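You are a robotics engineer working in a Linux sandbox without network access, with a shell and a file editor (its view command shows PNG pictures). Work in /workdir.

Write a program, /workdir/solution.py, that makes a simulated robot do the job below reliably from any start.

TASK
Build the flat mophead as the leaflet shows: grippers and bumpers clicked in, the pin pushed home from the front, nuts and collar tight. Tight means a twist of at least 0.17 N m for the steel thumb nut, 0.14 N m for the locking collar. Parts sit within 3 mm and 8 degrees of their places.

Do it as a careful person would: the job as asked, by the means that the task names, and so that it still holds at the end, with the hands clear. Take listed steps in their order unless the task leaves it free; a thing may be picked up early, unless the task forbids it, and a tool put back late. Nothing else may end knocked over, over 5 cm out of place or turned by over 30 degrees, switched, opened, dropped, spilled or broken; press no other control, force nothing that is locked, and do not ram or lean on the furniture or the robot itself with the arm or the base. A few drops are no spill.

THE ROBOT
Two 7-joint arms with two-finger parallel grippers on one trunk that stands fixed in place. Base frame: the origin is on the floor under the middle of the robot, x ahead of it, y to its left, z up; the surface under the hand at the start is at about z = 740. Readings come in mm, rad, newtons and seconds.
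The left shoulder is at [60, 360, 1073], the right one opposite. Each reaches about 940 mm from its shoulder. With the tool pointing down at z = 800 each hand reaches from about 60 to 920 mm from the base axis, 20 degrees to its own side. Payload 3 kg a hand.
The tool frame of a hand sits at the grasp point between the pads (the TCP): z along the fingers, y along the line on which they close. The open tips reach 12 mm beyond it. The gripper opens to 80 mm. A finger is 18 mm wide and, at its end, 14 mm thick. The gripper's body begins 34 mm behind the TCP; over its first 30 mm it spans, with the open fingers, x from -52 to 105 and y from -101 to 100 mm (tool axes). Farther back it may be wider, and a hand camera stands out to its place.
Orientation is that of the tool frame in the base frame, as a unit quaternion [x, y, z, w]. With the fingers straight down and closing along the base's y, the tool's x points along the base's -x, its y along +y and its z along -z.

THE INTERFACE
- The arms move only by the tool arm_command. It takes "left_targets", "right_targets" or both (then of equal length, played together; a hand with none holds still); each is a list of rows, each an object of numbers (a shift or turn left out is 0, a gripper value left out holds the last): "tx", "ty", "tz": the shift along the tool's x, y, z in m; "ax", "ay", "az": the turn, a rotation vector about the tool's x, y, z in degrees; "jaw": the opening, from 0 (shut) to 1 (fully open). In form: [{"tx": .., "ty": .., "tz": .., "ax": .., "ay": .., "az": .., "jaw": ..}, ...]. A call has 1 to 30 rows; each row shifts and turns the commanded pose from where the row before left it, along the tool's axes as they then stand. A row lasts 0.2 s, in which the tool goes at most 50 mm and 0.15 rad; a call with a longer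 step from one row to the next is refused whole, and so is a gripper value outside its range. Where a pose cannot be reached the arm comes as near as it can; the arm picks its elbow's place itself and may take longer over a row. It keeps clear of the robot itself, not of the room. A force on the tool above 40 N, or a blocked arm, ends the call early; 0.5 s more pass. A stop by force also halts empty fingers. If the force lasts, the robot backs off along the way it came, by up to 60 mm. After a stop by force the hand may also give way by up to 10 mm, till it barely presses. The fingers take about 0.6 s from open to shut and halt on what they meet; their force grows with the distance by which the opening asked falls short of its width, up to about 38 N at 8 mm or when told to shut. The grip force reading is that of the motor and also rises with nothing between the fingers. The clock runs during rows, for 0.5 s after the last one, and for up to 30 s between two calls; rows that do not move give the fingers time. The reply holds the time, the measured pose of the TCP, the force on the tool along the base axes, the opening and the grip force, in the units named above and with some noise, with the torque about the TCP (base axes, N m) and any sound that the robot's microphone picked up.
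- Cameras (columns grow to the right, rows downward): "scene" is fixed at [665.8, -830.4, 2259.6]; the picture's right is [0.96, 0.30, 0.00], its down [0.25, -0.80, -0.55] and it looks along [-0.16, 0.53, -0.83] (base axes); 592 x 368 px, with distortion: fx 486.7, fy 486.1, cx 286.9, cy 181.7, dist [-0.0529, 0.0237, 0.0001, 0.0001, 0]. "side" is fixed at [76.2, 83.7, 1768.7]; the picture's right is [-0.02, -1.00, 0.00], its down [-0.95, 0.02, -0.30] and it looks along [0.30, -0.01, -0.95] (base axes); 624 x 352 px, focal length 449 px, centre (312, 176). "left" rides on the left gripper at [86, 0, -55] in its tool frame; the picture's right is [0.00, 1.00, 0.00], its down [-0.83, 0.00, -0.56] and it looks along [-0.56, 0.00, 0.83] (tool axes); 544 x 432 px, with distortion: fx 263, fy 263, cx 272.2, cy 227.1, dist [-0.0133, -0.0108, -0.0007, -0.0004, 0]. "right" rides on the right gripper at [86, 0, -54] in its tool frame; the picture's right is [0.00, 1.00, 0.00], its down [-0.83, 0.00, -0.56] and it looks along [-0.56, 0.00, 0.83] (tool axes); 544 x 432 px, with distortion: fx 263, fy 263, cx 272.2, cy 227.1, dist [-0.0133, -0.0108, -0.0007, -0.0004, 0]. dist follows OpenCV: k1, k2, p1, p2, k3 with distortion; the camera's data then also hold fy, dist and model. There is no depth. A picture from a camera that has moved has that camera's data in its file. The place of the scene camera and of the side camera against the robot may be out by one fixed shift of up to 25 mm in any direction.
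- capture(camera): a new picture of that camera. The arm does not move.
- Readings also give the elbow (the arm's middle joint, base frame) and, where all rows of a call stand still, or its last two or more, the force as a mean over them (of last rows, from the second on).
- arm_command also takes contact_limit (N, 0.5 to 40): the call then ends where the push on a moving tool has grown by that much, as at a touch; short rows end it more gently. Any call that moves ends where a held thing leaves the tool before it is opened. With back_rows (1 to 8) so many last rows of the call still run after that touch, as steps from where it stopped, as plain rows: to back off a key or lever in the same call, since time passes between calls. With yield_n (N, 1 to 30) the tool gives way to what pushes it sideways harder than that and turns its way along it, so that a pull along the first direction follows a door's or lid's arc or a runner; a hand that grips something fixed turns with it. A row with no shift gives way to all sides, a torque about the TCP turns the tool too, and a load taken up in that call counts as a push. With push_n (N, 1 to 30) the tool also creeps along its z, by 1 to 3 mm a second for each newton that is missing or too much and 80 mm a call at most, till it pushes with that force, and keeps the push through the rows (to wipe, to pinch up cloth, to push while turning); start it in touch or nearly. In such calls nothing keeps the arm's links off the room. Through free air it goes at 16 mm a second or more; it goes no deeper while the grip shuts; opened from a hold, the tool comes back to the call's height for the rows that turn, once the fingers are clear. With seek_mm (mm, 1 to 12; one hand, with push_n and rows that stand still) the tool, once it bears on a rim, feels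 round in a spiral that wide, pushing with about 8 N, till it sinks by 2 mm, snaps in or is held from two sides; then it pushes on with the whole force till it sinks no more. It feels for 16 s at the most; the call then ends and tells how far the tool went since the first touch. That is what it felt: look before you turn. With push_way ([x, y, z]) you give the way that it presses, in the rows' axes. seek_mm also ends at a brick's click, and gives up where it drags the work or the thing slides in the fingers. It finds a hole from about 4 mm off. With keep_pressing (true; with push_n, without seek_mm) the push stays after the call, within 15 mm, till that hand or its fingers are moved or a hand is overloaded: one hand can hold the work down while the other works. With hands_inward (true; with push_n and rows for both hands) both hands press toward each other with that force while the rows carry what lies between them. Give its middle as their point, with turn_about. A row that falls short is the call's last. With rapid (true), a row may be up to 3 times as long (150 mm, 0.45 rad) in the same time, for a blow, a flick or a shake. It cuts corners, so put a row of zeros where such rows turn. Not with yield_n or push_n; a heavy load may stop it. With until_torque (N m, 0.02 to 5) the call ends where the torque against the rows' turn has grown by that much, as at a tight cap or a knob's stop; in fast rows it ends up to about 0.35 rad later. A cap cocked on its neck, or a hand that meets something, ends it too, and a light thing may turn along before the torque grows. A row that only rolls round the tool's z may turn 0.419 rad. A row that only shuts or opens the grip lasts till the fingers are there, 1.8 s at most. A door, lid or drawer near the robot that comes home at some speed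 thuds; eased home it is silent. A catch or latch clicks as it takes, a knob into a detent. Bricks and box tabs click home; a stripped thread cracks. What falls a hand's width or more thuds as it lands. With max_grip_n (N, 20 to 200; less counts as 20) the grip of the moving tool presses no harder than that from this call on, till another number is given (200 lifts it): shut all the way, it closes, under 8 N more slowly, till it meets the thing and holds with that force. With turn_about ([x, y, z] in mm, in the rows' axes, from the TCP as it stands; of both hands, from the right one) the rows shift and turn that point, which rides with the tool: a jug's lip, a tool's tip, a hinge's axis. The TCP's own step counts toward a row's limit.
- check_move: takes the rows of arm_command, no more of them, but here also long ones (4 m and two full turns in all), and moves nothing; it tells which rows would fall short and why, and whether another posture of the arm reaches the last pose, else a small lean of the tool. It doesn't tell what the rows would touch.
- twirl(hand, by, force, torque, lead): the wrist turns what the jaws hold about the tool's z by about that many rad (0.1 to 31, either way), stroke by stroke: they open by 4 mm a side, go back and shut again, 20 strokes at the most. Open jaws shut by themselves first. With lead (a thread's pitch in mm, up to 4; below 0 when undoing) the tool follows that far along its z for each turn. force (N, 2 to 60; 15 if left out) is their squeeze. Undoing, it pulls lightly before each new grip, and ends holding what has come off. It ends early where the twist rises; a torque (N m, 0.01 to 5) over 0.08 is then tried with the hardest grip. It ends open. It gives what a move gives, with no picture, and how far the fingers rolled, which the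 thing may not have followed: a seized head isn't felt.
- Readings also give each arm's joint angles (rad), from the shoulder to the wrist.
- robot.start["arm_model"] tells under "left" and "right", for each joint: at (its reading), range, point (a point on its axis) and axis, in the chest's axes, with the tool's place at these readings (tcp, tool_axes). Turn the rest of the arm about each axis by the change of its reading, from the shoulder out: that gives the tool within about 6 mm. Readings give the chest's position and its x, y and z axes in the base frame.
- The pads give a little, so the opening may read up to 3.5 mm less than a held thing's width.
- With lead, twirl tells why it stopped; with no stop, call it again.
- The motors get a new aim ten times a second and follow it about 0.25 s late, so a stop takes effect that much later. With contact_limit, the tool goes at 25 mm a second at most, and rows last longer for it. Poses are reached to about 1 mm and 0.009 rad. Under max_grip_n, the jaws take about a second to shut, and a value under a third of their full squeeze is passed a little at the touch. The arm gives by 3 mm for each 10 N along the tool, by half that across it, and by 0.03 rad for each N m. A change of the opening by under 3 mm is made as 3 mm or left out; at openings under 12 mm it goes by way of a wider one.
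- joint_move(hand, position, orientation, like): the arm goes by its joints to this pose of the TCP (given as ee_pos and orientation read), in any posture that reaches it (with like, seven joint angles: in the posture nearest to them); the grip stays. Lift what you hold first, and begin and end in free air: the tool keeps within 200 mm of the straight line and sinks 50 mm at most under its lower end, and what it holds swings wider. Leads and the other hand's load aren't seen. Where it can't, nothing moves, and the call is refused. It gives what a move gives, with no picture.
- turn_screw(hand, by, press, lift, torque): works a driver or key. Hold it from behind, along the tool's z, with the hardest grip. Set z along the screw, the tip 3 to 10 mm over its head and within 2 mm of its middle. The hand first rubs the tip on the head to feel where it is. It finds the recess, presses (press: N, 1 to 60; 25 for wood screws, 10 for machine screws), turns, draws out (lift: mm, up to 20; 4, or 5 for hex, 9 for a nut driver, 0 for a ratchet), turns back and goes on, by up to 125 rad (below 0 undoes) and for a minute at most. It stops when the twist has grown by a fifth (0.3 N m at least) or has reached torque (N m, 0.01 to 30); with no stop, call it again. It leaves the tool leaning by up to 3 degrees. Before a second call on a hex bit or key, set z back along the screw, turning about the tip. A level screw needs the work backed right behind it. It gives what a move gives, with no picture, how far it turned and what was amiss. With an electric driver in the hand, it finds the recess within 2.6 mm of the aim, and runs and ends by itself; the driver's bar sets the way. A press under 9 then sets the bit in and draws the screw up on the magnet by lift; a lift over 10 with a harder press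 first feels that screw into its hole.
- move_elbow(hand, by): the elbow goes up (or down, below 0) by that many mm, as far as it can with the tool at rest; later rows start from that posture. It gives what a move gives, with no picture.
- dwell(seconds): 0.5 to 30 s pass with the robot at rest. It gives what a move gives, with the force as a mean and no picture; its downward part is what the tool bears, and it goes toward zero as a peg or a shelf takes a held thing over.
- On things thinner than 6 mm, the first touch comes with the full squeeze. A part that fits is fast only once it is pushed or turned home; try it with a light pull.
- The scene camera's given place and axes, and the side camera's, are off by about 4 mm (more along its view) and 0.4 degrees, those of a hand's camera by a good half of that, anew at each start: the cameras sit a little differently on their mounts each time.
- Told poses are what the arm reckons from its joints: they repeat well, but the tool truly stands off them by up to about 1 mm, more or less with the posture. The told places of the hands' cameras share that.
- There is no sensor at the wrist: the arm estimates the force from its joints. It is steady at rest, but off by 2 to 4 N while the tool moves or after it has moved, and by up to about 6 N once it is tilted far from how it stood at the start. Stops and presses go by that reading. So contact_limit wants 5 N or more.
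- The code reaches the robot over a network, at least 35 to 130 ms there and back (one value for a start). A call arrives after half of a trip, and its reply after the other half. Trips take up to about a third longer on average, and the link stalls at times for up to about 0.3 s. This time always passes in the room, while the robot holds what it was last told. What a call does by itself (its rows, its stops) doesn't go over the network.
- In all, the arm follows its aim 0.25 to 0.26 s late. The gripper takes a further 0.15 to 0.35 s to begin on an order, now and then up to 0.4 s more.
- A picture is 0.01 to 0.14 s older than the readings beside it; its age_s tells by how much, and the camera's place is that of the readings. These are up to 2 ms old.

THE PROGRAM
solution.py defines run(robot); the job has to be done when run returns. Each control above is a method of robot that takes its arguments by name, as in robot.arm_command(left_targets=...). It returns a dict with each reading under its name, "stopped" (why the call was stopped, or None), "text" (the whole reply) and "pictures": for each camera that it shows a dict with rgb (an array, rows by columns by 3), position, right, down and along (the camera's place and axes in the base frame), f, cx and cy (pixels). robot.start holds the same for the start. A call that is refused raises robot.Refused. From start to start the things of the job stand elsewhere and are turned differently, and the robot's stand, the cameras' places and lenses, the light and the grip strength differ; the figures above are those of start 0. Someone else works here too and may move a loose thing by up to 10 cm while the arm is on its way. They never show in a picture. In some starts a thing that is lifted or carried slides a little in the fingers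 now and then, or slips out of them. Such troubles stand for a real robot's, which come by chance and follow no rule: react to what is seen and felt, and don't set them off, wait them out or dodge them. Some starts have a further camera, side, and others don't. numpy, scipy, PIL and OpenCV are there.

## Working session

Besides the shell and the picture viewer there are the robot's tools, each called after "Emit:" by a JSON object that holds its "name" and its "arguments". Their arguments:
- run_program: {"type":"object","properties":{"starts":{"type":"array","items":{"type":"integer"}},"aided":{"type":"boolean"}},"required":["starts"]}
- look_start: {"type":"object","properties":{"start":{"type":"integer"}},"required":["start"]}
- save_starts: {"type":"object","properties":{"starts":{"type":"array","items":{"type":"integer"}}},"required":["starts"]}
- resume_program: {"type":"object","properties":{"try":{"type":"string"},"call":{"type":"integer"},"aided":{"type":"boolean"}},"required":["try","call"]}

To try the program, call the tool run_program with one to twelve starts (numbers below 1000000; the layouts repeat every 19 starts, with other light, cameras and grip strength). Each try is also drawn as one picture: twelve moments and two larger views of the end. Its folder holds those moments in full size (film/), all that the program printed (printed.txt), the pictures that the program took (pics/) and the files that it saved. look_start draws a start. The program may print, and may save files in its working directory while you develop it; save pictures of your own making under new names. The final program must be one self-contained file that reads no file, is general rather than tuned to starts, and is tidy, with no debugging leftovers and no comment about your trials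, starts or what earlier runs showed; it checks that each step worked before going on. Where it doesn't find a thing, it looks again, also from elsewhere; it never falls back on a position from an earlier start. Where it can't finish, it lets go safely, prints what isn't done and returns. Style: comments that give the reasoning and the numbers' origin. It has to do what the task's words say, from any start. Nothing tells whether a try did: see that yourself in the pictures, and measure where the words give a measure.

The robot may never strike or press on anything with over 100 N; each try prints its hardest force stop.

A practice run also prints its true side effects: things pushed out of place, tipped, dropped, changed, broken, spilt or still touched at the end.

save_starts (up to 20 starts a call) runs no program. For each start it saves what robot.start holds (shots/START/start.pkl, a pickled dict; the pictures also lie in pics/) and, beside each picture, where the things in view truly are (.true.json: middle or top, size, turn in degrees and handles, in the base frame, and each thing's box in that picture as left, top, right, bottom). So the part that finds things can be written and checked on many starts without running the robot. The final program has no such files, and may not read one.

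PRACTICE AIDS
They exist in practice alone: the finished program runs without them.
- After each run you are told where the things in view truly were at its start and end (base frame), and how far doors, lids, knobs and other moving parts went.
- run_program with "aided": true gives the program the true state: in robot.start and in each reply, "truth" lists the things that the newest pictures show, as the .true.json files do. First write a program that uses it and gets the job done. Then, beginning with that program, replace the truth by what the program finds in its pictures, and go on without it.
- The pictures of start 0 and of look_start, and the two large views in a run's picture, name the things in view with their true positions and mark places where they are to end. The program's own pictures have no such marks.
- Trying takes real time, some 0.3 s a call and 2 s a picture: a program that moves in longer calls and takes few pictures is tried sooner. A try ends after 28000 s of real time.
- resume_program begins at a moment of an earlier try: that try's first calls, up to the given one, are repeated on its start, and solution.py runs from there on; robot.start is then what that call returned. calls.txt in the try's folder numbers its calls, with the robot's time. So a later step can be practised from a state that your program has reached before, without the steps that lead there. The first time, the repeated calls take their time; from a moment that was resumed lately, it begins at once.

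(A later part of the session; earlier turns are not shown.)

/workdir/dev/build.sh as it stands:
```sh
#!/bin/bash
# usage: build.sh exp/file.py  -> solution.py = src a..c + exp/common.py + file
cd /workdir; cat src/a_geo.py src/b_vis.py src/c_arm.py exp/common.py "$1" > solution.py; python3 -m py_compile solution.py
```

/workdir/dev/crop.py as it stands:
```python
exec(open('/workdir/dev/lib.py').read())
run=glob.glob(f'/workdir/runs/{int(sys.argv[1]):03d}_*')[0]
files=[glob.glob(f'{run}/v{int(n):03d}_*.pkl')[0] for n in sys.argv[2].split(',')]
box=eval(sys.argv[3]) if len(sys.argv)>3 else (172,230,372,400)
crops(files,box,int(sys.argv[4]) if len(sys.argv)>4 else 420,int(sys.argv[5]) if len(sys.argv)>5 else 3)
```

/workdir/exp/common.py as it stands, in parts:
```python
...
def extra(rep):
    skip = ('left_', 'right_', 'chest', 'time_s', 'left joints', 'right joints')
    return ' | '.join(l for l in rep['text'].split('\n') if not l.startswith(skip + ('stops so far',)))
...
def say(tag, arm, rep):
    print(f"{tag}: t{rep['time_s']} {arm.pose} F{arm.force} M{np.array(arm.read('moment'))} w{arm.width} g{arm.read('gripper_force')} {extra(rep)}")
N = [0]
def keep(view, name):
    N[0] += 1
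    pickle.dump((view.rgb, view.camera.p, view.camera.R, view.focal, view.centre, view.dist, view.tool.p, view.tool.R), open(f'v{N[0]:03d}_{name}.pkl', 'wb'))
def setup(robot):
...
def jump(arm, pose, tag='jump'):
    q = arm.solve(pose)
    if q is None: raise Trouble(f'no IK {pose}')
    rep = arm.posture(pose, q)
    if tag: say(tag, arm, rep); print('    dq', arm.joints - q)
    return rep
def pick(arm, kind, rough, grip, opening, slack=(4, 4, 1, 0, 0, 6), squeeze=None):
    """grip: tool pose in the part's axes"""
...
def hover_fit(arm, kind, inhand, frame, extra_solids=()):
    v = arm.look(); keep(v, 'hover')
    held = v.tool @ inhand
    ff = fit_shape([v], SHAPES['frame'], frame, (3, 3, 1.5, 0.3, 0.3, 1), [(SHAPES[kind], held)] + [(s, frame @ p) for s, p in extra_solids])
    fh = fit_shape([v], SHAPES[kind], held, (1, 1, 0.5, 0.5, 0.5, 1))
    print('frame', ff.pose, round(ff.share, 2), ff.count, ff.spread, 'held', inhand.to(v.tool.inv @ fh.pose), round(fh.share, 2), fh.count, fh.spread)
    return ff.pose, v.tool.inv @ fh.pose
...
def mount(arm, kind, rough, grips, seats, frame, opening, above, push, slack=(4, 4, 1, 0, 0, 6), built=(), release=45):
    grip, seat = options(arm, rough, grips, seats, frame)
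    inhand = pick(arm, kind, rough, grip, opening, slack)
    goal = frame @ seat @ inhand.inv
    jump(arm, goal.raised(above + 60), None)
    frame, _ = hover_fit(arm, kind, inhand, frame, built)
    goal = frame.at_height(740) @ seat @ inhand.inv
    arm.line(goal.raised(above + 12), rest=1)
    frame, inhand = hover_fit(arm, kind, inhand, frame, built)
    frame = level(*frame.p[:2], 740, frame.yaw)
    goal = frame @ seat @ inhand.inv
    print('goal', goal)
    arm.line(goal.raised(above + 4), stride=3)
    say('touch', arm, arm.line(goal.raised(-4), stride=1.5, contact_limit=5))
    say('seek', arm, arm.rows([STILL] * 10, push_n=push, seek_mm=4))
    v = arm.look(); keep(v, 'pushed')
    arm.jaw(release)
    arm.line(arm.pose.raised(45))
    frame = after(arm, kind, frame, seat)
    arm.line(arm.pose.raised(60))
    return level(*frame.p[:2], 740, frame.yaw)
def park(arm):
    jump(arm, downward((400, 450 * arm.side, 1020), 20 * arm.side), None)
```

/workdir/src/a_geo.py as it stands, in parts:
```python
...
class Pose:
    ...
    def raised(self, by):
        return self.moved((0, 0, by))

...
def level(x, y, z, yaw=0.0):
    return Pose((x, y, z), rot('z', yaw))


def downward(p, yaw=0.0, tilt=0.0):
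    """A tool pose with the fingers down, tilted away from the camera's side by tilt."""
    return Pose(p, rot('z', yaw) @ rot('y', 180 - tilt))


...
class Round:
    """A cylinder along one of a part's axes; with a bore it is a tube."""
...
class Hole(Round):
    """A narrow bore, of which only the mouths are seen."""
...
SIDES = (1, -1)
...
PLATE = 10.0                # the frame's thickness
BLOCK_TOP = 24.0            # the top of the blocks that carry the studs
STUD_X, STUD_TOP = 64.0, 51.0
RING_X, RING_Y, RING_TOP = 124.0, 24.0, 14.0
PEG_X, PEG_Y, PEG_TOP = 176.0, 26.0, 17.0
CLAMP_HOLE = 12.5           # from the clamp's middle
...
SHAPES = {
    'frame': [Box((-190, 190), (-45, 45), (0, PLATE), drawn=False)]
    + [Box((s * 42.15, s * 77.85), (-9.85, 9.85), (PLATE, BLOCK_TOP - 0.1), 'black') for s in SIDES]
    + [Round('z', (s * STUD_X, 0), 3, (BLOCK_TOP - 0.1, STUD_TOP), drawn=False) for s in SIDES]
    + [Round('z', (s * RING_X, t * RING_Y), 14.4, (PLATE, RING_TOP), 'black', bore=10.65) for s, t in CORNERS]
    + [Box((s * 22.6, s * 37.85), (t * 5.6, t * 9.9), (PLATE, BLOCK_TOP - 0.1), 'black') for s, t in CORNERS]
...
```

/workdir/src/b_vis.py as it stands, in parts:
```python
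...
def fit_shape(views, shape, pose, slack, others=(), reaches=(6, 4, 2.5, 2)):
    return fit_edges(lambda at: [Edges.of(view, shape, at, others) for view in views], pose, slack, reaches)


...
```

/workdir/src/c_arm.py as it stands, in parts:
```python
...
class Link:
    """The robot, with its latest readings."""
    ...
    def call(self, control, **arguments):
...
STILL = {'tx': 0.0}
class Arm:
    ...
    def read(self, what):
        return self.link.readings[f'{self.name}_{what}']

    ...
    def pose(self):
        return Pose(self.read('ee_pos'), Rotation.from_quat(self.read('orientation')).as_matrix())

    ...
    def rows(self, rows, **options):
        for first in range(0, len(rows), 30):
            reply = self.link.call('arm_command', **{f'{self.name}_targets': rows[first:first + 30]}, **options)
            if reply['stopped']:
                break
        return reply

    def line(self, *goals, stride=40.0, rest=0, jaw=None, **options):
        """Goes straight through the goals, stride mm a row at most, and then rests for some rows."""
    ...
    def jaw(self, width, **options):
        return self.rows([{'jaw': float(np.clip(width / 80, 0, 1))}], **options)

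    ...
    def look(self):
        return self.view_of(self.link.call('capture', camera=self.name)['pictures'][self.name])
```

```bash
cd /workdir; grep -v -e '^down' -e '^shut' runs/013_start11/printed.txt | cut -c1-260
```

```text
gripper (377.0, 309.0, 740.0; yaw 4.0, lean 0.0) (376.9, 309.5, 738.9; yaw 4.0, lean 0.0) 0.97 59 [0.31 0.08 0.39 0.   0.   0.  ]
in hand (0.4, 0.1, 18.6; yaw -0.3, lean 0.2) 0.97 30 [0.43 0.15 0.3  0.28 0.29 0.  ]
frame (500.1, 7.8, 739.5; yaw -86.1, lean 0.1) 0.98 213 [0.06 0.12 0.21 0.23 0.14 0.06] held [ 0.06  0.02 -0.03 -0.   -0.05  0.  ] 0.84 26 [0.41 0.17 0.29 0.44 0.44 1.  ]
frame (500.4, 8.0, 739.7; yaw -86.2, lean 0.2) 0.99 202 [0.05 0.13 0.2  0.21 0.12 0.06] held [-0.04 -0.    0.01  0.02 -0.13 -0.  ] 0.97 30 [0.41 0.16 0.28 0.44 0.43 1.  ]
goal (533.1, -114.1, 768.6; yaw 3.6, lean 0.3)
touch: t18.9 (533.1, -114.2, 769.5; yaw 3.4, lean 0.3) F[-1.9 -0.8  2.3] M[ 0.03 -0.1   0.05] w27.4 g40.3 stopped in row 7 (left hand): the force on the tool changed by as much as was asked; the commanded pose now lies on the row's line, as far along as the to
seek: t36.2 (529.9, -113.1, 769.2; yaw 3.2, lean 0.7) F[-4.6 -8.3  8.6] M[ 0.09  0.   -0.08] w27.4 g40.0 the left tool went since the first touch: [-3.3, 1.3, 0.0]
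after (123.8, 23.7, 10.5; yaw 90.7, lean 0.3) 0.98 [0.39 0.15 0.41 0.77 0.81 2.  ] (499.1, 8.7, 739.5; yaw -86.8, lean 0.1)
gripper (393.0, 174.0, 740.0; yaw 4.0, lean 0.0) (393.6, 173.7, 739.2; yaw 4.0, lean 0.0) 1.0 61 [0.31 0.07 0.38 0.   0.   0.  ]
in hand (0.3, -0.1, 18.1; yaw 0.1, lean 0.1) 0.97 30 [0.45 0.16 0.3  0.28 0.29 0.  ]
frame (499.1, 8.6, 739.9; yaw -86.8, lean 0.0) 0.89 189 [0.1  0.15 0.16 0.25 0.14 0.1 ] held [ 0.03  0.09  0.06  0.01 -0.13  0.  ] 0.94 29 [0.42 0.17 0.28 0.44 0.43 1.  ]
frame (499.2, 8.6, 739.8; yaw -86.8, lean 0.1) 0.96 107 [0.13 0.18 0.17 0.27 0.19 0.16] held [ 0.09  0.05 -0.19 -0.01  0.03  0.  ] 0.55 17 [0.43 0.19 0.33 0.46 0.47 1.  ]
goal (482.3, -116.4, 768.3; yaw 3.3, lean 0.1)
touch: t56.2 (482.4, -116.6, 769.0; yaw 3.4, lean 0.3) F[-1.7  0.8  2.8] M[-0.1  -0.02  0.07] w27.4 g40.1 stopped in row 8 (left hand): the force on the tool changed by as much as was asked; the commanded pose now lies on the row's line, as far along as the to
seek: t73.5 (481.5, -116.0, 769.1; yaw 3.6, lean 0.4) F[ 6.6 -3.2  7. ] M[ 0.06  0.15 -0.02] w27.4 g40.1 the left tool went since the first touch: [-0.8, 0.9, 0.0]
after (123.9, -25.0, 11.1; yaw 90.4, lean 0.2) 0.98 [0.44 0.15 0.44 0.77 0.81 2.  ] (500.6, 9.0, 739.8; yaw -87.3, lean 0.0)
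gripper (456.0, 340.0, 740.0; yaw 4.0, lean 0.0) (456.3, 340.0, 739.1; yaw 4.0, lean 0.0) 0.98 60 [0.31 0.08 0.39 0.   0.   0.  ]
in hand (0.4, 0.0, 18.5; yaw 0.0, lean 0.1) 1.0 33 [0.43 0.14 0.3  0.29 0.29 0.  ]
frame (500.1, 9.3, 739.9; yaw -87.4, lean 0.1) 0.98 236 [0.05 0.1  0.17 0.22 0.12 0.06] held [ 0.05  0.07  0.   -0.01 -0.1   0.  ] 0.97 31 [0.41 0.16 0.28 0.44 0.43 1.  ]
frame (500.4, 9.1, 739.7; yaw -87.4, lean 0.2) 0.98 213 [0.04 0.11 0.18 0.21 0.12 0.06] held [ 0.01 -0.   -0.03 -0.01 -0.12 -0.  ] 0.97 32 [0.4  0.15 0.27 0.44 0.43 1.  ]
goal (519.2, 134.0, 768.5; yaw 2.6, lean 0.2)
touch: t92.3 (518.8, 133.5, 771.4; yaw 2.7, lean 0.5) F[-2.6 -0.2  0.6] M[ 0.02 -0.09  0.01] w27.7 g40.1 stopped in row 6 (left hand): the force on the tool changed by as much as was asked; the commanded pose now lies on the row's line, as far along as the too
seek: t109.5 (516.2, 135.3, 769.3; yaw 1.9, lean 0.5) F[-8.6  1.7 12.1] M[0.15 0.01 0.08] w27.7 g40.2 the left tool went since the first touch: [-2.9, 1.9, 0.0]
after (-123.9, 24.3, 10.3; yaw 90.1, lean 0.1) 0.95 [0.43 0.15 0.45 0.8  0.82 2.  ] (497.3, 10.6, 739.7; yaw -87.5, lean 0.1)
gripper (454.0, 268.0, 740.0; yaw 4.0, lean 0.0) (454.7, 268.3, 739.1; yaw 4.0, lean 0.0) 0.97 59 [0.32 0.08 0.39 0.   0.   0.  ]
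in hand (0.4, -0.0, 18.0; yaw 0.4, lean 0.2) 0.97 30 [0.44 0.15 0.3  0.28 0.29 0.  ]
frame (497.4, 10.6, 739.7; yaw -87.5, lean 0.1) 0.88 191 [0.09 0.14 0.16 0.25 0.14 0.1 ] held [ 0.1   0.04 -0.06  0.05 -0.02  0.  ] 0.91 28 [0.41 0.16 0.28 0.43 0.43 1.  ]
frame (497.5, 10.6, 739.7; yaw -87.6, lean 0.1) 0.97 120 [0.11 0.18 0.18 0.27 0.2  0.17] held [ 0.03  0.02 -0.12 -0.03  0.01  0.  ] 0.52 16 [0.43 0.19 0.35 0.47 0.47 1.  ]
goal (468.6, 133.4, 768.1; yaw 2.8, lean 0.2)
touch: t127.3 (469.0, 133.3, 771.8; yaw 2.9, lean 0.3) F[-0.7 -1.4  2.5] M[0.1  0.06 0.12] w27.4 g39.7 stopped in row 5 (left hand): the force on the tool changed by as much as was asked; the commanded pose now lies on the row's line, as far along as the tool 
seek: t130.4 (468.0, 133.2, 768.0; yaw 3.0, lean 0.0) F[-0.7 -0.7  1.6] M[-0.01  0.06  0.16] w27.4 g40.2 the left tool went since the first touch: [-1.1, 0.0, -4.0] | heard: snap | stopped in row 10 (left hand): it sank and bears again, or is held from two sid
after (-124.1, -24.5, 9.6; yaw 90.0, lean 0.0) 0.97 [0.43 0.15 0.45 0.78 0.83 2.  ] (497.5, 10.5, 739.5; yaw -87.6, lean 0.0)
==== bumper
bumper (600.0, 313.0, 740.0; yaw -91.0, lean 0.0) (600.1, 313.0, 739.5; yaw -91.5, lean 0.0) 0.97 142 [0.04 0.12 0.17 0.   0.   0.09]
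in hand (-0.3, -0.1, 14.6; yaw 90.1, lean 0.2) 0.82 118 [0.07 0.09 0.09 0.09 0.24 0.08]
frame (498.2, 10.5, 740.0; yaw -87.4, lean 0.1) 0.65 106 [0.2  0.22 0.3  0.26 0.2  0.11] held [ 0.01  0.18 -0.2   0.2  -0.15  0.05] 0.89 127 [0.08 0.1  0.09 0.1  0.32 0.07]
frame (497.4, 10.7, 739.7; yaw -87.6, lean 0.1) 0.55 69 [0.22 0.37 0.29 0.25 0.18 0.14] held [-0.02  0.09 -0.12  0.11 -0.18  0.08] 0.9 128 [0.08 0.1  0.09 0.1  0.33 0.07]
goal (489.9, 186.5, 764.7; yaw 2.4, lean 0.4)
touch: t148.7 (489.9, 186.3, 765.6; yaw 2.2, lean 0.6) F[-2.3  0.1  2.2] M[-0.04 -0.03 -0.01] w27.4 g39.9 stopped in row 10 (left hand): the force on the tool changed by as much as was asked; the commanded pose now lies on the row's line, as far along as the t
seek: t165.9 (488.9, 187.5, 765.7; yaw 3.6, lean 0.4) F[-2.   0.6 10.1] M[-0.13 -0.04  0.01] w27.4 g39.9 the left tool went since the first touch: [-0.9, 0.8, 0.0]
after (-176.1, -0.4, 11.1; yaw 1.2, lean 0.1) 0.94 [0.13 0.16 0.22 0.27 0.57 0.09] (496.4, 11.6, 739.7; yaw -87.6, lean 0.1)
==== bumper
bumper (625.0, -303.0, 740.0; yaw -105.0, lean 0.0) (624.9, -303.6, 738.8; yaw -104.9, lean 0.0) 0.99 135 [0.05 0.15 0.2  0.   0.   0.09]
in hand (-1.1, 0.0, 15.4; yaw 90.2, lean 0.1) 0.91 118 [0.07 0.12 0.11 0.11 0.25 0.08]
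frame (496.2, 10.7, 739.4; yaw -87.6, lean 0.0) 0.61 95 [0.26 0.25 0.32 0.27 0.21 0.13] held [ 0.02  0.05  0.06  0.06 -0.09  0.06] 0.95 124 [0.08 0.12 0.11 0.11 0.34 0.08]
frame (496.7, 11.0, 739.4; yaw -87.6, lean 0.1) 0.58 68 [0.27 0.39 0.32 0.26 0.19 0.16] held [ 0.05 -0.03  0.06  0.06 -0.08  0.08] 0.95 124 [0.09 0.12 0.11 0.11 0.34 0.09]
goal (503.2, -164.8, 765.3; yaw 2.6, lean 0.2)
touch: t187.9 (503.3, -164.8, 765.8; yaw 2.2, lean 0.2) F[-0.8  0.8  0.7] M[-0.13 -0.07  0.24] w27.4 g40.2 stopped in row 9 (right hand): the force on the tool changed by as much as was asked; the commanded pose now lies on the row's line, as far along as the 
seek: t205.0 (498.2, -165.7, 765.4; yaw 0.1, lean 0.4) F[-8.4  0.  10.8] M[-0.11  0.02  0.05] w27.4 g39.7 the right tool went since the first touch: [-5.4, -1.3, 0.0]
after (176.4, 1.7, 10.2; yaw -1.1, lean 2.0) 0.82 [0.19 0.58 0.32 0.45 0.79 0.11] (496.2, 10.3, 739.1; yaw -88.7, lean 0.0)
==== fork
fork (552.0, 406.0, 740.0; yaw 141.0, lean 0.0) (551.0, 406.1, 739.8; yaw 141.4, lean 0.0) 0.91 78 [0.54 0.43 0.89 0.   0.   0.56]
in hand (-0.9, 0.0, 39.4; yaw -179.8, lean 0.2) 0.88 192 [0.18 0.08 0.14 0.15 0.24 0.13]
frame (497.0, 11.3, 740.4; yaw -89.5, lean 0.1) 0.99 107 [0.15 0.14 0.63 0.27 0.29 0.16] held [ 0.3   0.04  0.2   0.    0.08 -0.09] 0.85 188 [0.17 0.09 0.13 0.16 0.28 0.14]
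frame (497.0, 11.4, 740.4; yaw -89.6, lean 0.2) 0.87 128 [0.1  0.11 0.25 0.27 0.13 0.06] held [ 0.26  0.03  0.18 -0.    0.2  -0.12] 0.83 183 [0.17 0.09 0.15 0.16 0.3  0.14]
goal (496.9, 12.0, 789.2; yaw -89.3, lean 0.1)
touch: t228.0 (496.9, 11.5, 789.2; yaw -89.1, lean 0.3) F[-0.1 -0.4  3.1] M[0.02 0.11 0.16] w28.7 g39.9 stopped in row 13 (left hand): the force on the tool changed by as much as was asked; the commanded pose now lies on the row's line, as far along as the too
seek: t240.6 (488.3, 14.1, 789.0; yaw -88.4, lean 0.2) F[-2.4 -6.   9.7] M[0.18 0.   0.05] w28.7 g40.2 the left tool went since the first touch: [-8.8, 2.8, 0.0]
after (0.6, -0.2, 9.6; yaw -180.0, lean 0.5) 0.13 [0.87 0.49 0.96 0.68 0.97 1.2 ] (497.5, 13.3, 739.1; yaw -90.0, lean 0.1)
```

```bash
cd /workdir; grep -n -e '40 N' runs/013_start11/printed.txt | cut -c1-330; grep -n '^touch' runs/013_start11/printed.txt | cut -c120-300;  python3 dev/crop.py 13 27,28,29,30,33,34,35,36,39,40,41,42 "(72,130,472,430)" 400 3
```

```text
row 7 (left hand): the force on the tool changed by as much as was asked; the commanded pose now lies on the row's line, as far along as the tool got
 row 8 (left hand): the force on the tool changed by as much as was asked; the commanded pose now lies on the row's line, as far along as the tool got
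row 6 (left hand): the force on the tool changed by as much as was asked; the commanded pose now lies on the row's line, as far along as the tool got
w 5 (left hand): the force on the tool changed by as much as was asked; the commanded pose now lies on the row's line, as far along as the tool got
 row 10 (left hand): the force on the tool changed by as much as was asked; the commanded pose now lies on the row's line, as far along as the tool got
n row 9 (right hand): the force on the tool changed by as much as was asked; the commanded pose now lies on the row's line, as far along as the tool got
ow 13 (left hand): the force on the tool changed by as much as was asked; the commanded pose now lies on the row's line, as far along as the tool got
```

View /workdir/pics/m1.png

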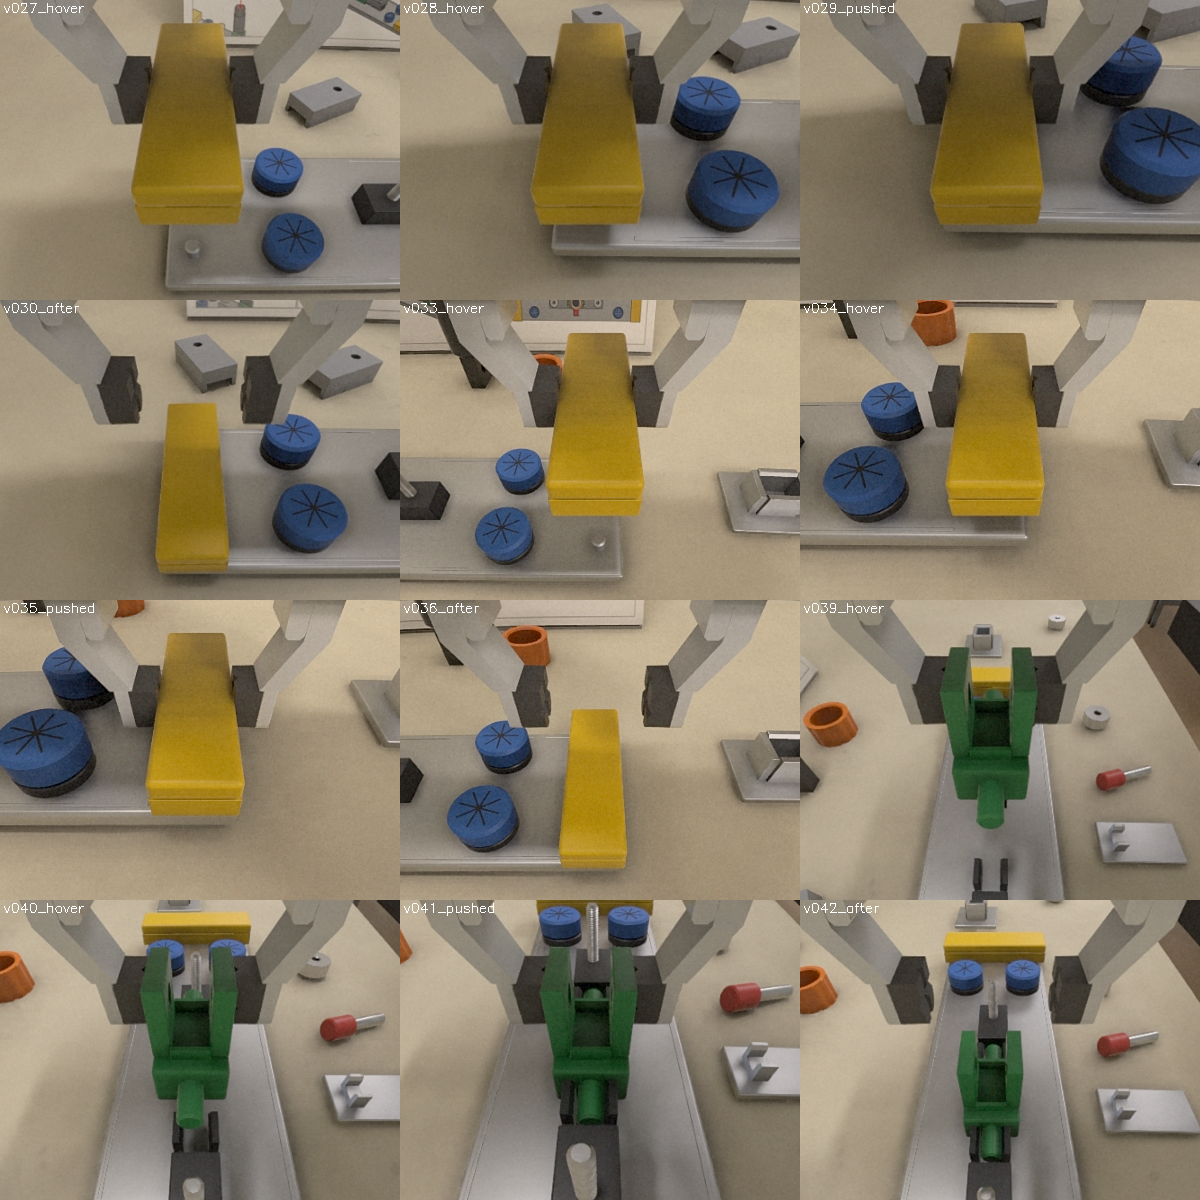

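```bash
cd /workdir; python3 - <<'E'
s=open('exp/common.py').read()
s=s.replace("""    say('seek', arm, arm.rows([STILL] * 10, push_n=push, seek_mm=4))
""","""    if arm.pose.p[2] > goal.p[2] + 2.5: say('seek', arm, arm.rows([STILL] * 10, push_n=push, seek_mm=4))
    else: say('push', arm, arm.rows([STILL] * 8, push_n=push))
""")
s+='''
_call = Link.call
def _logged(self, control, **kw):
    rep = _call(self, control, **kw)
    if rep['stopped'] and ('limit' in rep['stopped'] or 'blocked' in rep['stopped']): print('!!', control, rep.get('time_s'), rep['stopped'][:110])
    return rep
Link.call = _logged
'''
s=s.replace("""{extra(rep)}")""","""{extra(rep)[:150]}")""")
open('exp/common.py','w').write(s)
E
cat > exp/e5.py <<'E'
START = 11
def run(robot):
    link, L, R = setup(robot)
    frame = level(489, 13, 740, -89)
    L.jaw(0)
    for name, at, h in [('b', (-PEG_X, 0), 27), ('g', (-RING_X, RING_Y), 26), ('g', (RING_X, RING_Y), 26), ('g', (RING_X, -RING_Y), 26), ('b', (PEG_X, 0), 27)]:
        top = downward(frame((*at, h + 12 + 4)), 1)
        jump(L, top.raised(50), None); L.line(top)
        say('touch ' + name, L, L.line(top.raised(-10), stride=1, contact_limit=5))
        for n in (10, 14, 18, 22, 26, 30):
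            rep = L.rows([STILL] * 6, push_n=n)
            if 'heard' in rep['text'] or n == 30: say(f'push {n}', L, rep); break
        L.line(top.raised(60))
    built = [(SHAPES['fork'], level(0, 0, PLATE))]
    for c, s in zip([level(613, 186, 740, 28), level(605, 82, 740, -60)], SIDES):
        print('==== clamp')
        frame = mount(L, 'clamp', c, [downward((CLAMP_HOLE * 0, 0, 15), y) for y in (0, 180)], [level(s * (STUD_X - CLAMP_HOLE), 0, BLOCK_TOP - 6, 0 if s > 0 else 180)], frame, 50, 28, 8, built=built)
E
dev/build.sh exp/e5.py
```

```text
(no output)
```

Emit:
{"name": "resume_program", "arguments": {"try": "runs/013_start11", "call": 143, "aided": true}}

```text
start 11: the program crashed; ended at 340 s after 61 calls; force stops 2, the hardest at 40 N; side effects: none; picture: runs/014_start11/film.png
truly, at the start (base frame, mm): bare mop frame middle [500.0, 8.0, 766.0], turned -86.0 degrees; saddle clamp middle [613.0, 186.0, 748.0], turned 28.0 degrees; saddle clamp middle [605.0, 82.0, 748.0], turned -60.0 degrees; swivel fork middle [552.0, 406.0, 762.0], turned 141.0 degrees; pole socket middle [658.0, -37.0, 788.0], turned -1.0 degrees; pivot pin middle [388.0, -49.0, 747.0], turned 113.0 degrees; cloth gripper middle [377.0, 309.0, 747.0], turned 91.0 degrees; cloth gripper middle [393.0, 174.0, 747.0], turned 121.0 degrees; cloth gripper middle [456.0, 340.0, 747.0], turned 116.0 degrees; cloth gripper middle [454.0, 268.0, 747.0], turned 112.0 degrees; end bumper middle [600.0, 313.0, 748.0], turned -91.0 degrees; steel thumb nut middle [400.0, -122.0, 747.0], turned 97.0 degrees; end bumper middle [625.0, -303.0, 748.0], turned -105.0 degrees; steel thumb nut middle [416.0, -343.0, 747.0], turned 142.0 degrees; locking collar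 middle [654.0, -103.0, 751.0], turned 97.0 degrees; pin rest middle [392.0, 10.0, 747.0], turned -90.0 degrees
truly, at the end (base frame, mm): bare mop frame middle [489.0, 12.0, 766.0], turned -89.0 degrees; saddle clamp middle [490.0, -40.0, 766.0], turned -89.0 degrees; saddle clamp middle [605.0, 82.0, 748.0], turned -60.0 degrees; swivel fork middle [489.0, 13.0, 772.0], turned 91.0 degrees; pole socket middle [658.0, -37.0, 788.0], turned -1.0 degrees; pivot pin middle [388.0, -49.0, 747.0], turned 113.0 degrees; cloth gripper middle [516.0, -111.0, 758.0], turned 92.0 degrees; cloth gripper middle [468.0, -112.0, 758.0], turned 120.0 degrees; cloth gripper middle [510.0, 137.0, 758.0], turned 113.0 degrees; cloth gripper middle [462.0, 136.0, 758.0], turned 109.0 degrees; end bumper middle [485.0, 188.0, 758.0], turned -89.0 degrees; steel thumb nut middle [400.0, -122.0, 747.0], turned 97.0 degrees; end bumper middle [493.0, -163.0, 758.0], turned -89.0 degrees; steel thumb nut middle [416.0, -343.0, 747.0], turned 142.0 degrees; locking collar middle [654.0, -103.0, 751.0], turned 97.0 degrees; pin rest middle [392.0, 10.0, 747.0], turned -90.0 degrees
 on the tool changed by as much as was asked; the commanded pose now lies on the row's line, as far along as th
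push 22: t310.8 (493.0, -163.0, 778.3; yaw 1.1, lean 0.0) F[-7.2  6.6 20.1] M[0.18 0.03 0.06] w0.0 g28.7 heard: snap
==== clamp
clamp (613.0, 186.0, 740.0; yaw 28.0, lean 0.0) (613.8, 186.5, 739.6; yaw 27.9, lean 0.0) 0.93 133 [0.18 0.05 0.22 0.   0.   0.16]
down: t317.1 (613.3, 186.9, 755.1; yaw 28.0, lean 0.1) F[-1.3  0.   1.8] M[-0.08 -0.11  0.08] w50.2 g0.0 
shut: t318.8 (613.5, 187.0, 755.1; yaw 28.0, lean 0.2) F[-0.4  0.6  1. ] M[-0.17  0.06  0.  ] w28.7 g39.1 
in hand (-0.1, 0.0, 15.5; yaw 0.2, lean 0.5) 0.87 126 [0.17 0.07 0.11 0.22 0.13 0.14]
frame (489.4, 12.8, 740.0; yaw -88.7, lean 0.0) 0.95 106 [0.1  0.13 0.45 0.29 0.26 0.07] held [-0.05 -0.06  0.01  0.06  0.02  0.09] 0.88 128 [0.17 0.08 0.1  0.28 0.15 0.14]
frame (489.7, 12.5, 739.9; yaw -88.6, lean 0.2) 0.96 77 [0.08 0.13 0.43 0.3  0.24 0.08] held [-0.09 -0.04  0.15 -0.05  0.17  0.07] 0.82 119 [0.16 0.08 0.1  0.28 0.17 0.14]
goal (490.9, -38.9, 773.3; yaw -88.4, lean 0.6)
touch: t331.0 (491.6, -38.9, 779.8; yaw -88.5, lean 0.6) F[-0.7  0.9  2.7] M[-0.19  0.07  0.16] w28.7 g40.3 stopped in row 21 (left hand): the force on the tool changed by as much as was asked; the commanded pose now lies on the row's line, as far along as t
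seek: t335.9 (490.1, -40.2, 772.5; yaw -88.5, lean 0.2) F[-1.4  0.   2.4] M[ 0.05 -0.03  0.03] w28.7 g40.1 the left tool went since the first touch: [-1.6, -1.0, -7.0] | stopped in row 10 (left hand): it sank and bears again, or is held from two sides; the 
after (52.9, -0.2, 16.7; yaw -0.1, lean 0.6) 0.71 [0.36 0.19 0.38 0.66 0.35 0.23] (489.1, 13.2, 740.0; yaw -88.7, lean 0.1)
==== clamp
Traceback (most recent call last):
  File "solution.py", line 707, in run
    frame = mount(L, 'clamp', c, [downward((CLAMP_HOLE * 0, 0, 15), y) for y in (0, 180)], [level(s * (STUD_X - CLAMP_HOLE), 0, BLOCK_TOP - 6, 0 if s > 0 else 180)], frame, 50, 28, 8, built=built)
  File "solution.py", line 661, in mount
    grip, seat = options(arm, rough, grips, seats, frame)
                 ~~~~~~~^^^^^^^^^^^^^^^^^^^^^^^^^^^^^^^^^
  File "solution.py", line 659, in options
    return best[1], best[2]
           ~~~~^^^
TypeError: 'NoneType' object is not subscriptable
```

```bash
cd /workdir; head -12 runs/014_start11/printed.txt | cut -c1-150; ls runs/014_start11; tail -3 runs/014_start11/calls.txt; python3 dev/crop.py 14 1,2,3,4,5,6 "(122,130,422,430)" 400 3
```

```text
touch b: t251.8 (485.7, 188.9, 779.6; yaw 1.3, lean 0.4) F[-1.5 -0.4  2.9] M[ 0.18 -0.01  0.13] w0.0 g28.7 stopped in row 6 (left hand): the force on 
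push 22: t259.1 (485.5, 189.1, 778.5; yaw 1.1, lean 0.0) F[-6.8  1.8 20.1] M[0.21 0.17 0.15] w0.0 g29.2 heard: snap
touch g: t264.2 (510.9, 138.1, 778.6; yaw 0.7, lean 0.1) F[-0.9 -0.3  1. ] M[0.09 0.   0.03] w0.0 g29.1 stopped in row 6 (left hand): the force on the
push 22: t271.6 (511.1, 137.9, 777.2; yaw 0.7, lean 0.2) F[-6.4  5.  21.5] M[0.19 0.12 0.03] w0.0 g28.3 heard: snap
touch g: t277.9 (515.4, -110.8, 778.5; yaw 1.1, lean 0.1) F[-1.3  0.4  2.9] M[0.05 0.01 0.1 ] w0.0 g28.6 stopped in row 8 (left hand): the force on th
push 22: t285.2 (515.3, -111.1, 777.1; yaw 1.1, lean 0.0) F[-7.9  7.3 22.2] M[0.14 0.14 0.14] w0.0 g28.7 heard: snap
touch g: t290.3 (467.6, -112.3, 778.5; yaw 1.1, lean 0.1) F[-1.4  0.4  2.2] M[-0.08  0.01  0.08] w0.0 g29.1 stopped in row 7 (left hand): the force on
push 22: t297.9 (467.5, -112.4, 777.4; yaw 1.1, lean 0.0) F[-5.4  5.4 21.6] M[0.13 0.16 0.11] w0.0 g28.9 heard: snap
touch b: t303.4 (492.9, -163.2, 779.5; yaw 1.0, lean 0.0) F[-1.4 -0.3  2.1] M[ 0.01 -0.02  0.01] w0.0 g28.5 stopped in row 7 (left hand): the force on
push 22: t310.8 (493.0, -163.0, 778.3; yaw 1.1, lean 0.0) F[-7.2  6.6 20.1] M[0.18 0.03 0.06] w0.0 g28.7 heard: snap
==== clamp
clamp (613.0, 186.0, 740.0; yaw 28.0, lean 0.0) (613.8, 186.5, 739.6; yaw 27.9, lean 0.0) 0.93 133 [0.18 0.05 0.22 0.   0.   0.16]
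calls.txt
film
film.png
pics
printed.txt
solution.py
v001_clamp.pkl
v002_held0.pkl
v003_hover.pkl
v004_hover.pkl
v005_pushed.pkl
v006_after.pkl
202 338.3 s arm_command
203 338.4 s capture
204 339.6 s arm_command
```

View /workdir/pics/m1.png

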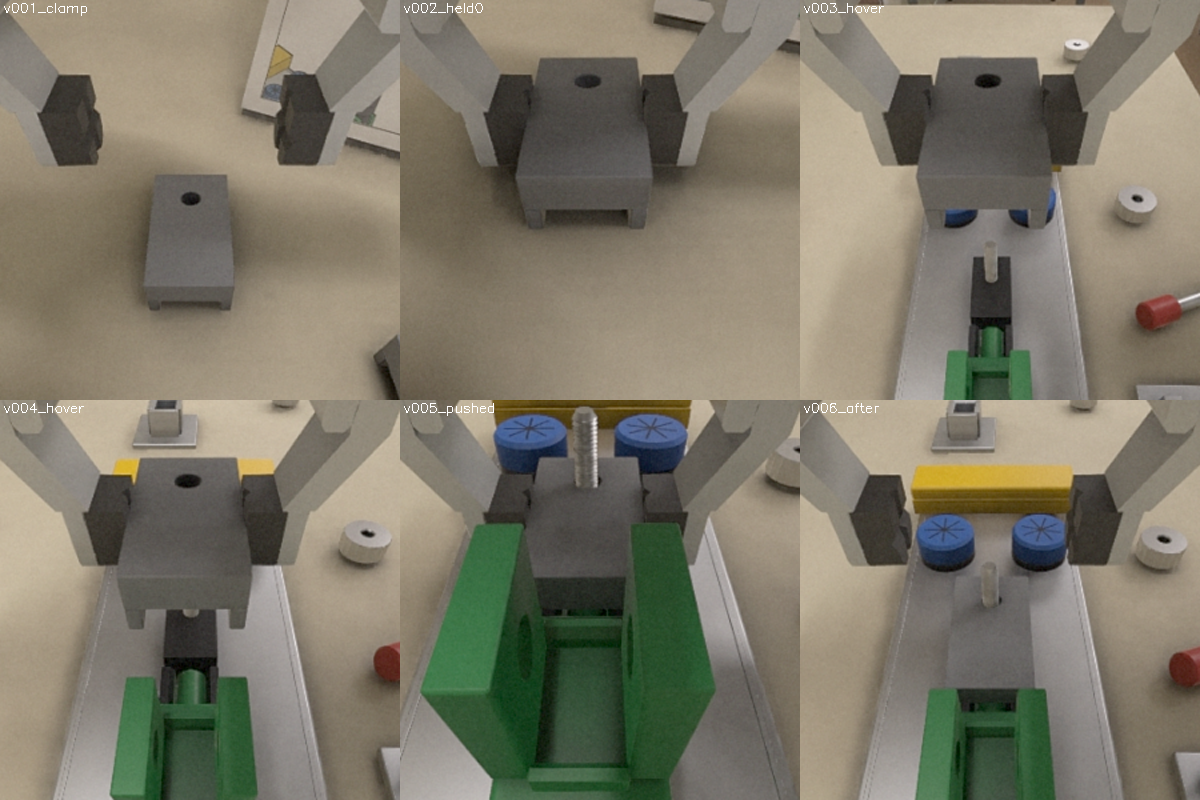

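```bash
cd /workdir; cat > exp/e6.py <<'E'
START = 11
def run(robot):
    link, L, R = setup(robot)
    frame = level(489, 12.7, 740, -88.7)
    park(L)
    built = [(SHAPES['fork'], level(0, 0, PLATE))]
    frame = mount(R, 'clamp', level(605, 82, 740, -60), [downward((0, 0, 15), y) for y in (0, 180)], [level(-(STUD_X - CLAMP_HOLE), 0, BLOCK_TOP - 6.5, 180)], frame, 50, 28, 8, built=built)
    built += [(SHAPES['clamp'], level(s * (STUD_X - CLAMP_HOLE), 0, 17.5, 90 - 90 * s)) for s in SIDES]
    print('==== nut')
    arm = R
    inhand = pick(arm, 'nut', level(400, -122, 740, 0), downward((0, 0, 15)), 45, (4, 4, 1, 0, 0, 0))
    seat = level(STUD_X, 0, STUD_TOP, 90)
    goal = frame @ seat @ inhand.inv
    jump(arm, goal.raised(50), None)
    frame, _ = hover_fit(arm, 'nut', inhand, frame, built)
    arm.line(goal.raised(12), rest=1)
    frame, inhand = hover_fit(arm, 'nut', inhand, frame, built)
    frame = level(*frame.p[:2], 740, frame.yaw)
    goal = frame @ seat @ inhand.inv
    print('goal', goal)
    arm.line(goal.raised(4), stride=3)
    say('touch', arm, arm.line(goal.raised(-18), stride=1, contact_limit=5))
    keep(arm.look(), 'touch')
    print(arm.joints)
    for i in range(4):
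        rep = link.call('twirl', hand='right', by=6.3, force=15, torque=0.25, lead=1.5)
        say('twirl', arm, rep); print('   ', extra(rep)); print(arm.joints)
        keep(arm.look(), 'twirl')
E
dev/build.sh exp/e6.py
```

```text
(no output)
```

Emit:
{"name": "resume_program", "arguments": {"try": "runs/014_start11", "call": 204, "aided": true}}

```text
start 11: the program ran to its end; ended at 507 s after 44 calls; force stops 1, the hardest at 46 N; side effects: none; picture: runs/015_start11/film.png
truly, at the start (base frame, mm): bare mop frame middle [500.0, 8.0, 766.0], turned -86.0 degrees; saddle clamp middle [613.0, 186.0, 748.0], turned 28.0 degrees; saddle clamp middle [605.0, 82.0, 748.0], turned -60.0 degrees; swivel fork middle [552.0, 406.0, 762.0], turned 141.0 degrees; pole socket middle [658.0, -37.0, 788.0], turned -1.0 degrees; pivot pin middle [388.0, -49.0, 747.0], turned 113.0 degrees; cloth gripper middle [377.0, 309.0, 747.0], turned 91.0 degrees; cloth gripper middle [393.0, 174.0, 747.0], turned 121.0 degrees; cloth gripper middle [456.0, 340.0, 747.0], turned 116.0 degrees; cloth gripper middle [454.0, 268.0, 747.0], turned 112.0 degrees; end bumper middle [600.0, 313.0, 748.0], turned -91.0 degrees; steel thumb nut middle [400.0, -122.0, 747.0], turned 97.0 degrees; end bumper middle [625.0, -303.0, 748.0], turned -105.0 degrees; steel thumb nut middle [416.0, -343.0, 747.0], turned 142.0 degrees; locking collar middle [654.0, -103.0, 751.0], turned 97.0 degrees; pin rest middle [392.0, 10.0, 747.0], turned -90.0 degrees
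truly, at the end (base frame, mm): bare mop frame middle [487.0, 10.0, 766.0], turned -89.0 degrees; saddle clamp middle [488.0, -42.0, 766.0], turned -89.0 degrees; saddle clamp middle [487.0, 62.0, 766.0], turned 91.0 degrees; swivel fork middle [487.0, 11.0, 772.0], turned 91.0 degrees; pole socket middle [658.0, -37.0, 788.0], turned -1.0 degrees; pivot pin middle [388.0, -49.0, 747.0], turned 113.0 degrees; cloth gripper middle [513.0, -113.0, 758.0], turned 91.0 degrees; cloth gripper middle [465.0, -114.0, 758.0], turned 120.0 degrees; cloth gripper middle [510.0, 135.0, 758.0], turned 112.0 degrees; cloth gripper middle [462.0, 134.0, 758.0], turned 108.0 degrees; end bumper middle [485.0, 186.0, 758.0], turned -89.0 degrees; steel thumb nut middle [488.0, -54.0, 784.0], turned 100.0 degrees; end bumper middle [489.0, -166.0, 758.0], turned -89.0 degrees; steel thumb nut middle [416.0, -343.0, 747.0], turned 142.0 degrees; locking collar middle [654.0, -103.0, 751.0], turned 97.0 degrees; pin rest middle [392.0, 10.0, 747.0], turned -90.0 degrees
an 0.8)
touch: t364.2 (488.7, 62.6, 772.2; yaw 90.8, lean 1.2) F[0.9 0.7 0.4] M[-0.02  0.14  0.19] w28.4 g39.1 stopped in row 24 (right hand): the force on the tool changed by as much as was asked; the commanded pose now lies on the row's line, as far along as 
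push: t366.4 (488.9, 62.9, 772.0; yaw 91.0, lean 0.9) F[-1.4 -0.9  6.9] M[-0.19  0.11  0.25] w28.4 g40.4 
after (-51.4, 0.4, 18.2; yaw -180.0, lean 0.4) 0.66 [0.38 0.19 0.38 0.68 0.33 0.29] (490.3, 11.1, 739.1; yaw -88.9, lean 0.1)
==== nut
nut (400.0, -122.0, 740.0; yaw -0.0, lean 0.0) (400.0, -122.6, 739.5; yaw 0.0, lean 0.0) 0.72 60 [0.52 0.11 0.61 0.   0.   0.  ]
down: t376.2 (399.7, -122.5, 754.6; yaw -0.5, lean 0.4) F[-1.7 -0.4  1.4] M[ 0.05 -0.2   0.25] w45.5 g0.0 
shut: t377.7 (399.7, -122.5, 754.4; yaw -0.5, lean 0.4) F[-1.6 -0.4  1.4] M[ 0.05 -0.19  0.25] w23.8 g39.6 
in hand (-1.8, -0.4, 15.6; yaw -0.4, lean 0.4) 0.66 48 [0.62 0.14 0.4  0.28 0.27 0.  ]
frame (488.7, 11.9, 739.8; yaw -88.8, lean 0.1) 0.55 104 [0.16 0.14 0.24 0.24 0.17 0.09] held [ 0.73  0.27 -0.32  0.02  0.08  0.  ] 0.68 48 [0.43 0.15 0.29 0.45 0.4  1.  ]
frame (489.4, 11.6, 739.0; yaw -88.8, lean 0.2) 0.5 72 [0.23 0.51 0.75 0.27 0.27 0.22] held [ 0.56  0.23 -0.32 -0.07  0.02 -0.  ] 0.73 52 [0.47 0.15 0.3  0.43 0.37 1.  ]
goal (488.4, -52.2, 806.9; yaw 0.8, lean 0.3)
touch: t386.5 (488.9, -52.3, 800.3; yaw 0.8, lean 0.2) F[1.1 0.7 0.8] M[0.16 0.04 0.17] w23.8 g40.2 stopped in row 13 (right hand): the force on the tool changed by as much as was asked; the commanded pose now lies on the row's line, as far along as 
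[0.62 0.44 0.   2.29 0.   0.42 0.61]
twirl: t416.2 (490.1, -52.8, 800.3; yaw -0.5, lean 0.4) F[-0.4  0.5  1.2] M[-0.05 -0.07  0.04] w37.6 g0.0 fingers rolled: 6.301 | strokes: 4
    fingers rolled: 6.301 | strokes: 4
[ 0.65  0.44 -0.02  2.28  0.02  0.43  0.62]
twirl: t446.7 (490.1, -53.4, 799.4; yaw -1.7, lean 0.6) F[ 0.  -0.5  0.3] M[ 0.   -0.12  0.08] w37.6 g0.0 fingers rolled: 6.301 | strokes: 4
    fingers rolled: 6.301 | strokes: 4
[ 0.67  0.44 -0.05  2.28  0.05  0.43  0.61]
twirl: t476.6 (489.0, -54.1, 799.1; yaw -3.4, lean 0.9) F[0.9 0.6 0.5] M[-0.14  0.14  0.23] w37.6 g0.1 fingers rolled: 6.301 | strokes: 4
    fingers rolled: 6.301 | strokes: 4
[ 0.71  0.44 -0.08  2.28  0.08  0.44  0.62]
twirl: t506.8 (489.5, -54.2, 798.5; yaw -5.0, lean 0.9) F[0.9 0.  1.4] M[-0.03  0.19  0.14] w37.6 g0.1 fingers rolled: 6.301 | strokes: 4
    fingers rolled: 6.301 | strokes: 4
[ 0.74  0.45 -0.11  2.28  0.09  0.44  0.65]
```

```bash
cd /workdir; head -9 runs/015_start11/printed.txt | cut -c1-190; tail -12 runs/015_start11/calls.txt; python3 dev/crop.py 15 3,4,6,7,8,9,10,11,12,13,14,15 "(152,200,392,430)" 300 4
```

```text
!! joint_move 342.0 stopped (left hand): the force on the tool passed its limit at 46 N (the readings are from after the stop); th
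clamp (605.0, 82.0, 740.0; yaw -60.0, lean 0.0) (604.9, 82.7, 739.1; yaw -60.1, lean 0.0) 0.95 132 [0.21 0.06 0.25 0.   0.   0.19]
down: t348.4 (604.7, 82.5, 754.3; yaw -60.1, lean 0.1) F[-0.3  0.7  0.8] M[ 0.01 -0.03  0.15] w50.5 g0.0 
shut: t350.4 (604.4, 82.5, 754.3; yaw -60.0, lean 0.1) F[-0.2  0.8  0.8] M[ 0.   -0.02  0.16] w28.4 g39.8 
in hand (-0.6, 0.6, 15.0; yaw 0.2, lean 0.4) 0.88 121 [0.24 0.08 0.15 0.25 0.17 0.16]
frame (490.2, 11.1, 739.0; yaw -88.9, lean 0.1) 0.55 75 [0.32 0.19 0.66 0.29 0.28 0.15] held [ 0.06 -0.09  0.03 -0.27  0.38  0.12] 0.94 128 [0.2  0.09 0.12 0.29 0.13 0.14]
frame (490.0, 11.4, 739.0; yaw -88.9, lean 0.1) 0.37 25 [1.32 0.21 0.95 0.3  0.3  0.24] held [ 0.16 -0.74 -0.05 -0.27  0.41  0.12] 0.93 125 [0.2  0.09 0.12 0.29 0.13 0.15]
goal (488.9, 62.0, 772.5; yaw 91.2, lean 0.8)
touch: t364.2 (488.7, 62.6, 772.2; yaw 90.8, lean 1.2) F[0.9 0.7 0.4] M[-0.02  0.14  0.19] w28.4 g39.1 stopped in row 24 (right hand): the force on the tool changed by as much as was asked; 
237 382.0 s capture
238 383.3 s arm_command
239 386.5 s arm_command
240 386.6 s capture
241 416.2 s twirl
242 416.4 s capture
243 446.7 s twirl
244 446.8 s capture
245 476.6 s twirl
246 476.7 s capture
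247 506.8 s twirl
248 506.9 s capture
```

View /workdir/pics/m1.png

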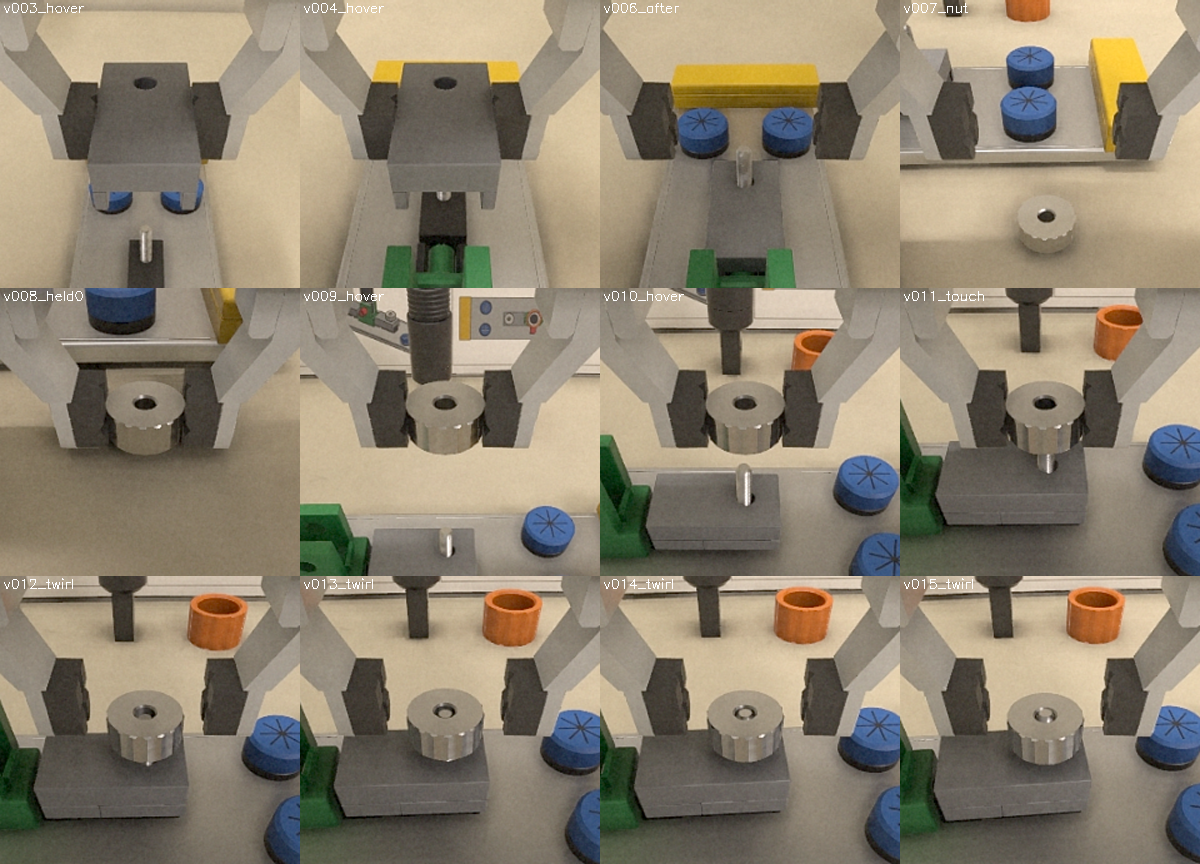

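```bash
cd /workdir; cat > exp/e7.py <<'E'
START = 11
def run(robot):
    link, L, R = setup(robot)
    print('L', L.pose)
    frame = level(487, 10, 740, -89)
    arm = R
    def see():
        v = arm.look(); keep(v, 'nut')
        f = fit_shape([v], [Hole('z', (0, 0), 3, (13.7, 13.8)), Round('z', (0, 0), 12, (3, 13.8))], level(488, -54, 776, 0), (2, 2, 2, 0, 0, 0))
        print('nut', f.pose, f.share, f.spread)
        return f.pose
    n = see()
    arm.line(downward((*n.p[:2], 740 + 34.5 + 15.5), 0), rest=1)
    say('centre', arm, link.readings)
    for i in range(3):
        rep = link.call('twirl', hand='right', by=9, force=10, torque=0.25, lead=0.0)
        say('twirl', arm, rep); print('   ', extra(rep))
        see()
        if rep['stopped']: break
    print(rep['text'])
E
dev/build.sh exp/e7.py
```

```text
(no output)
```

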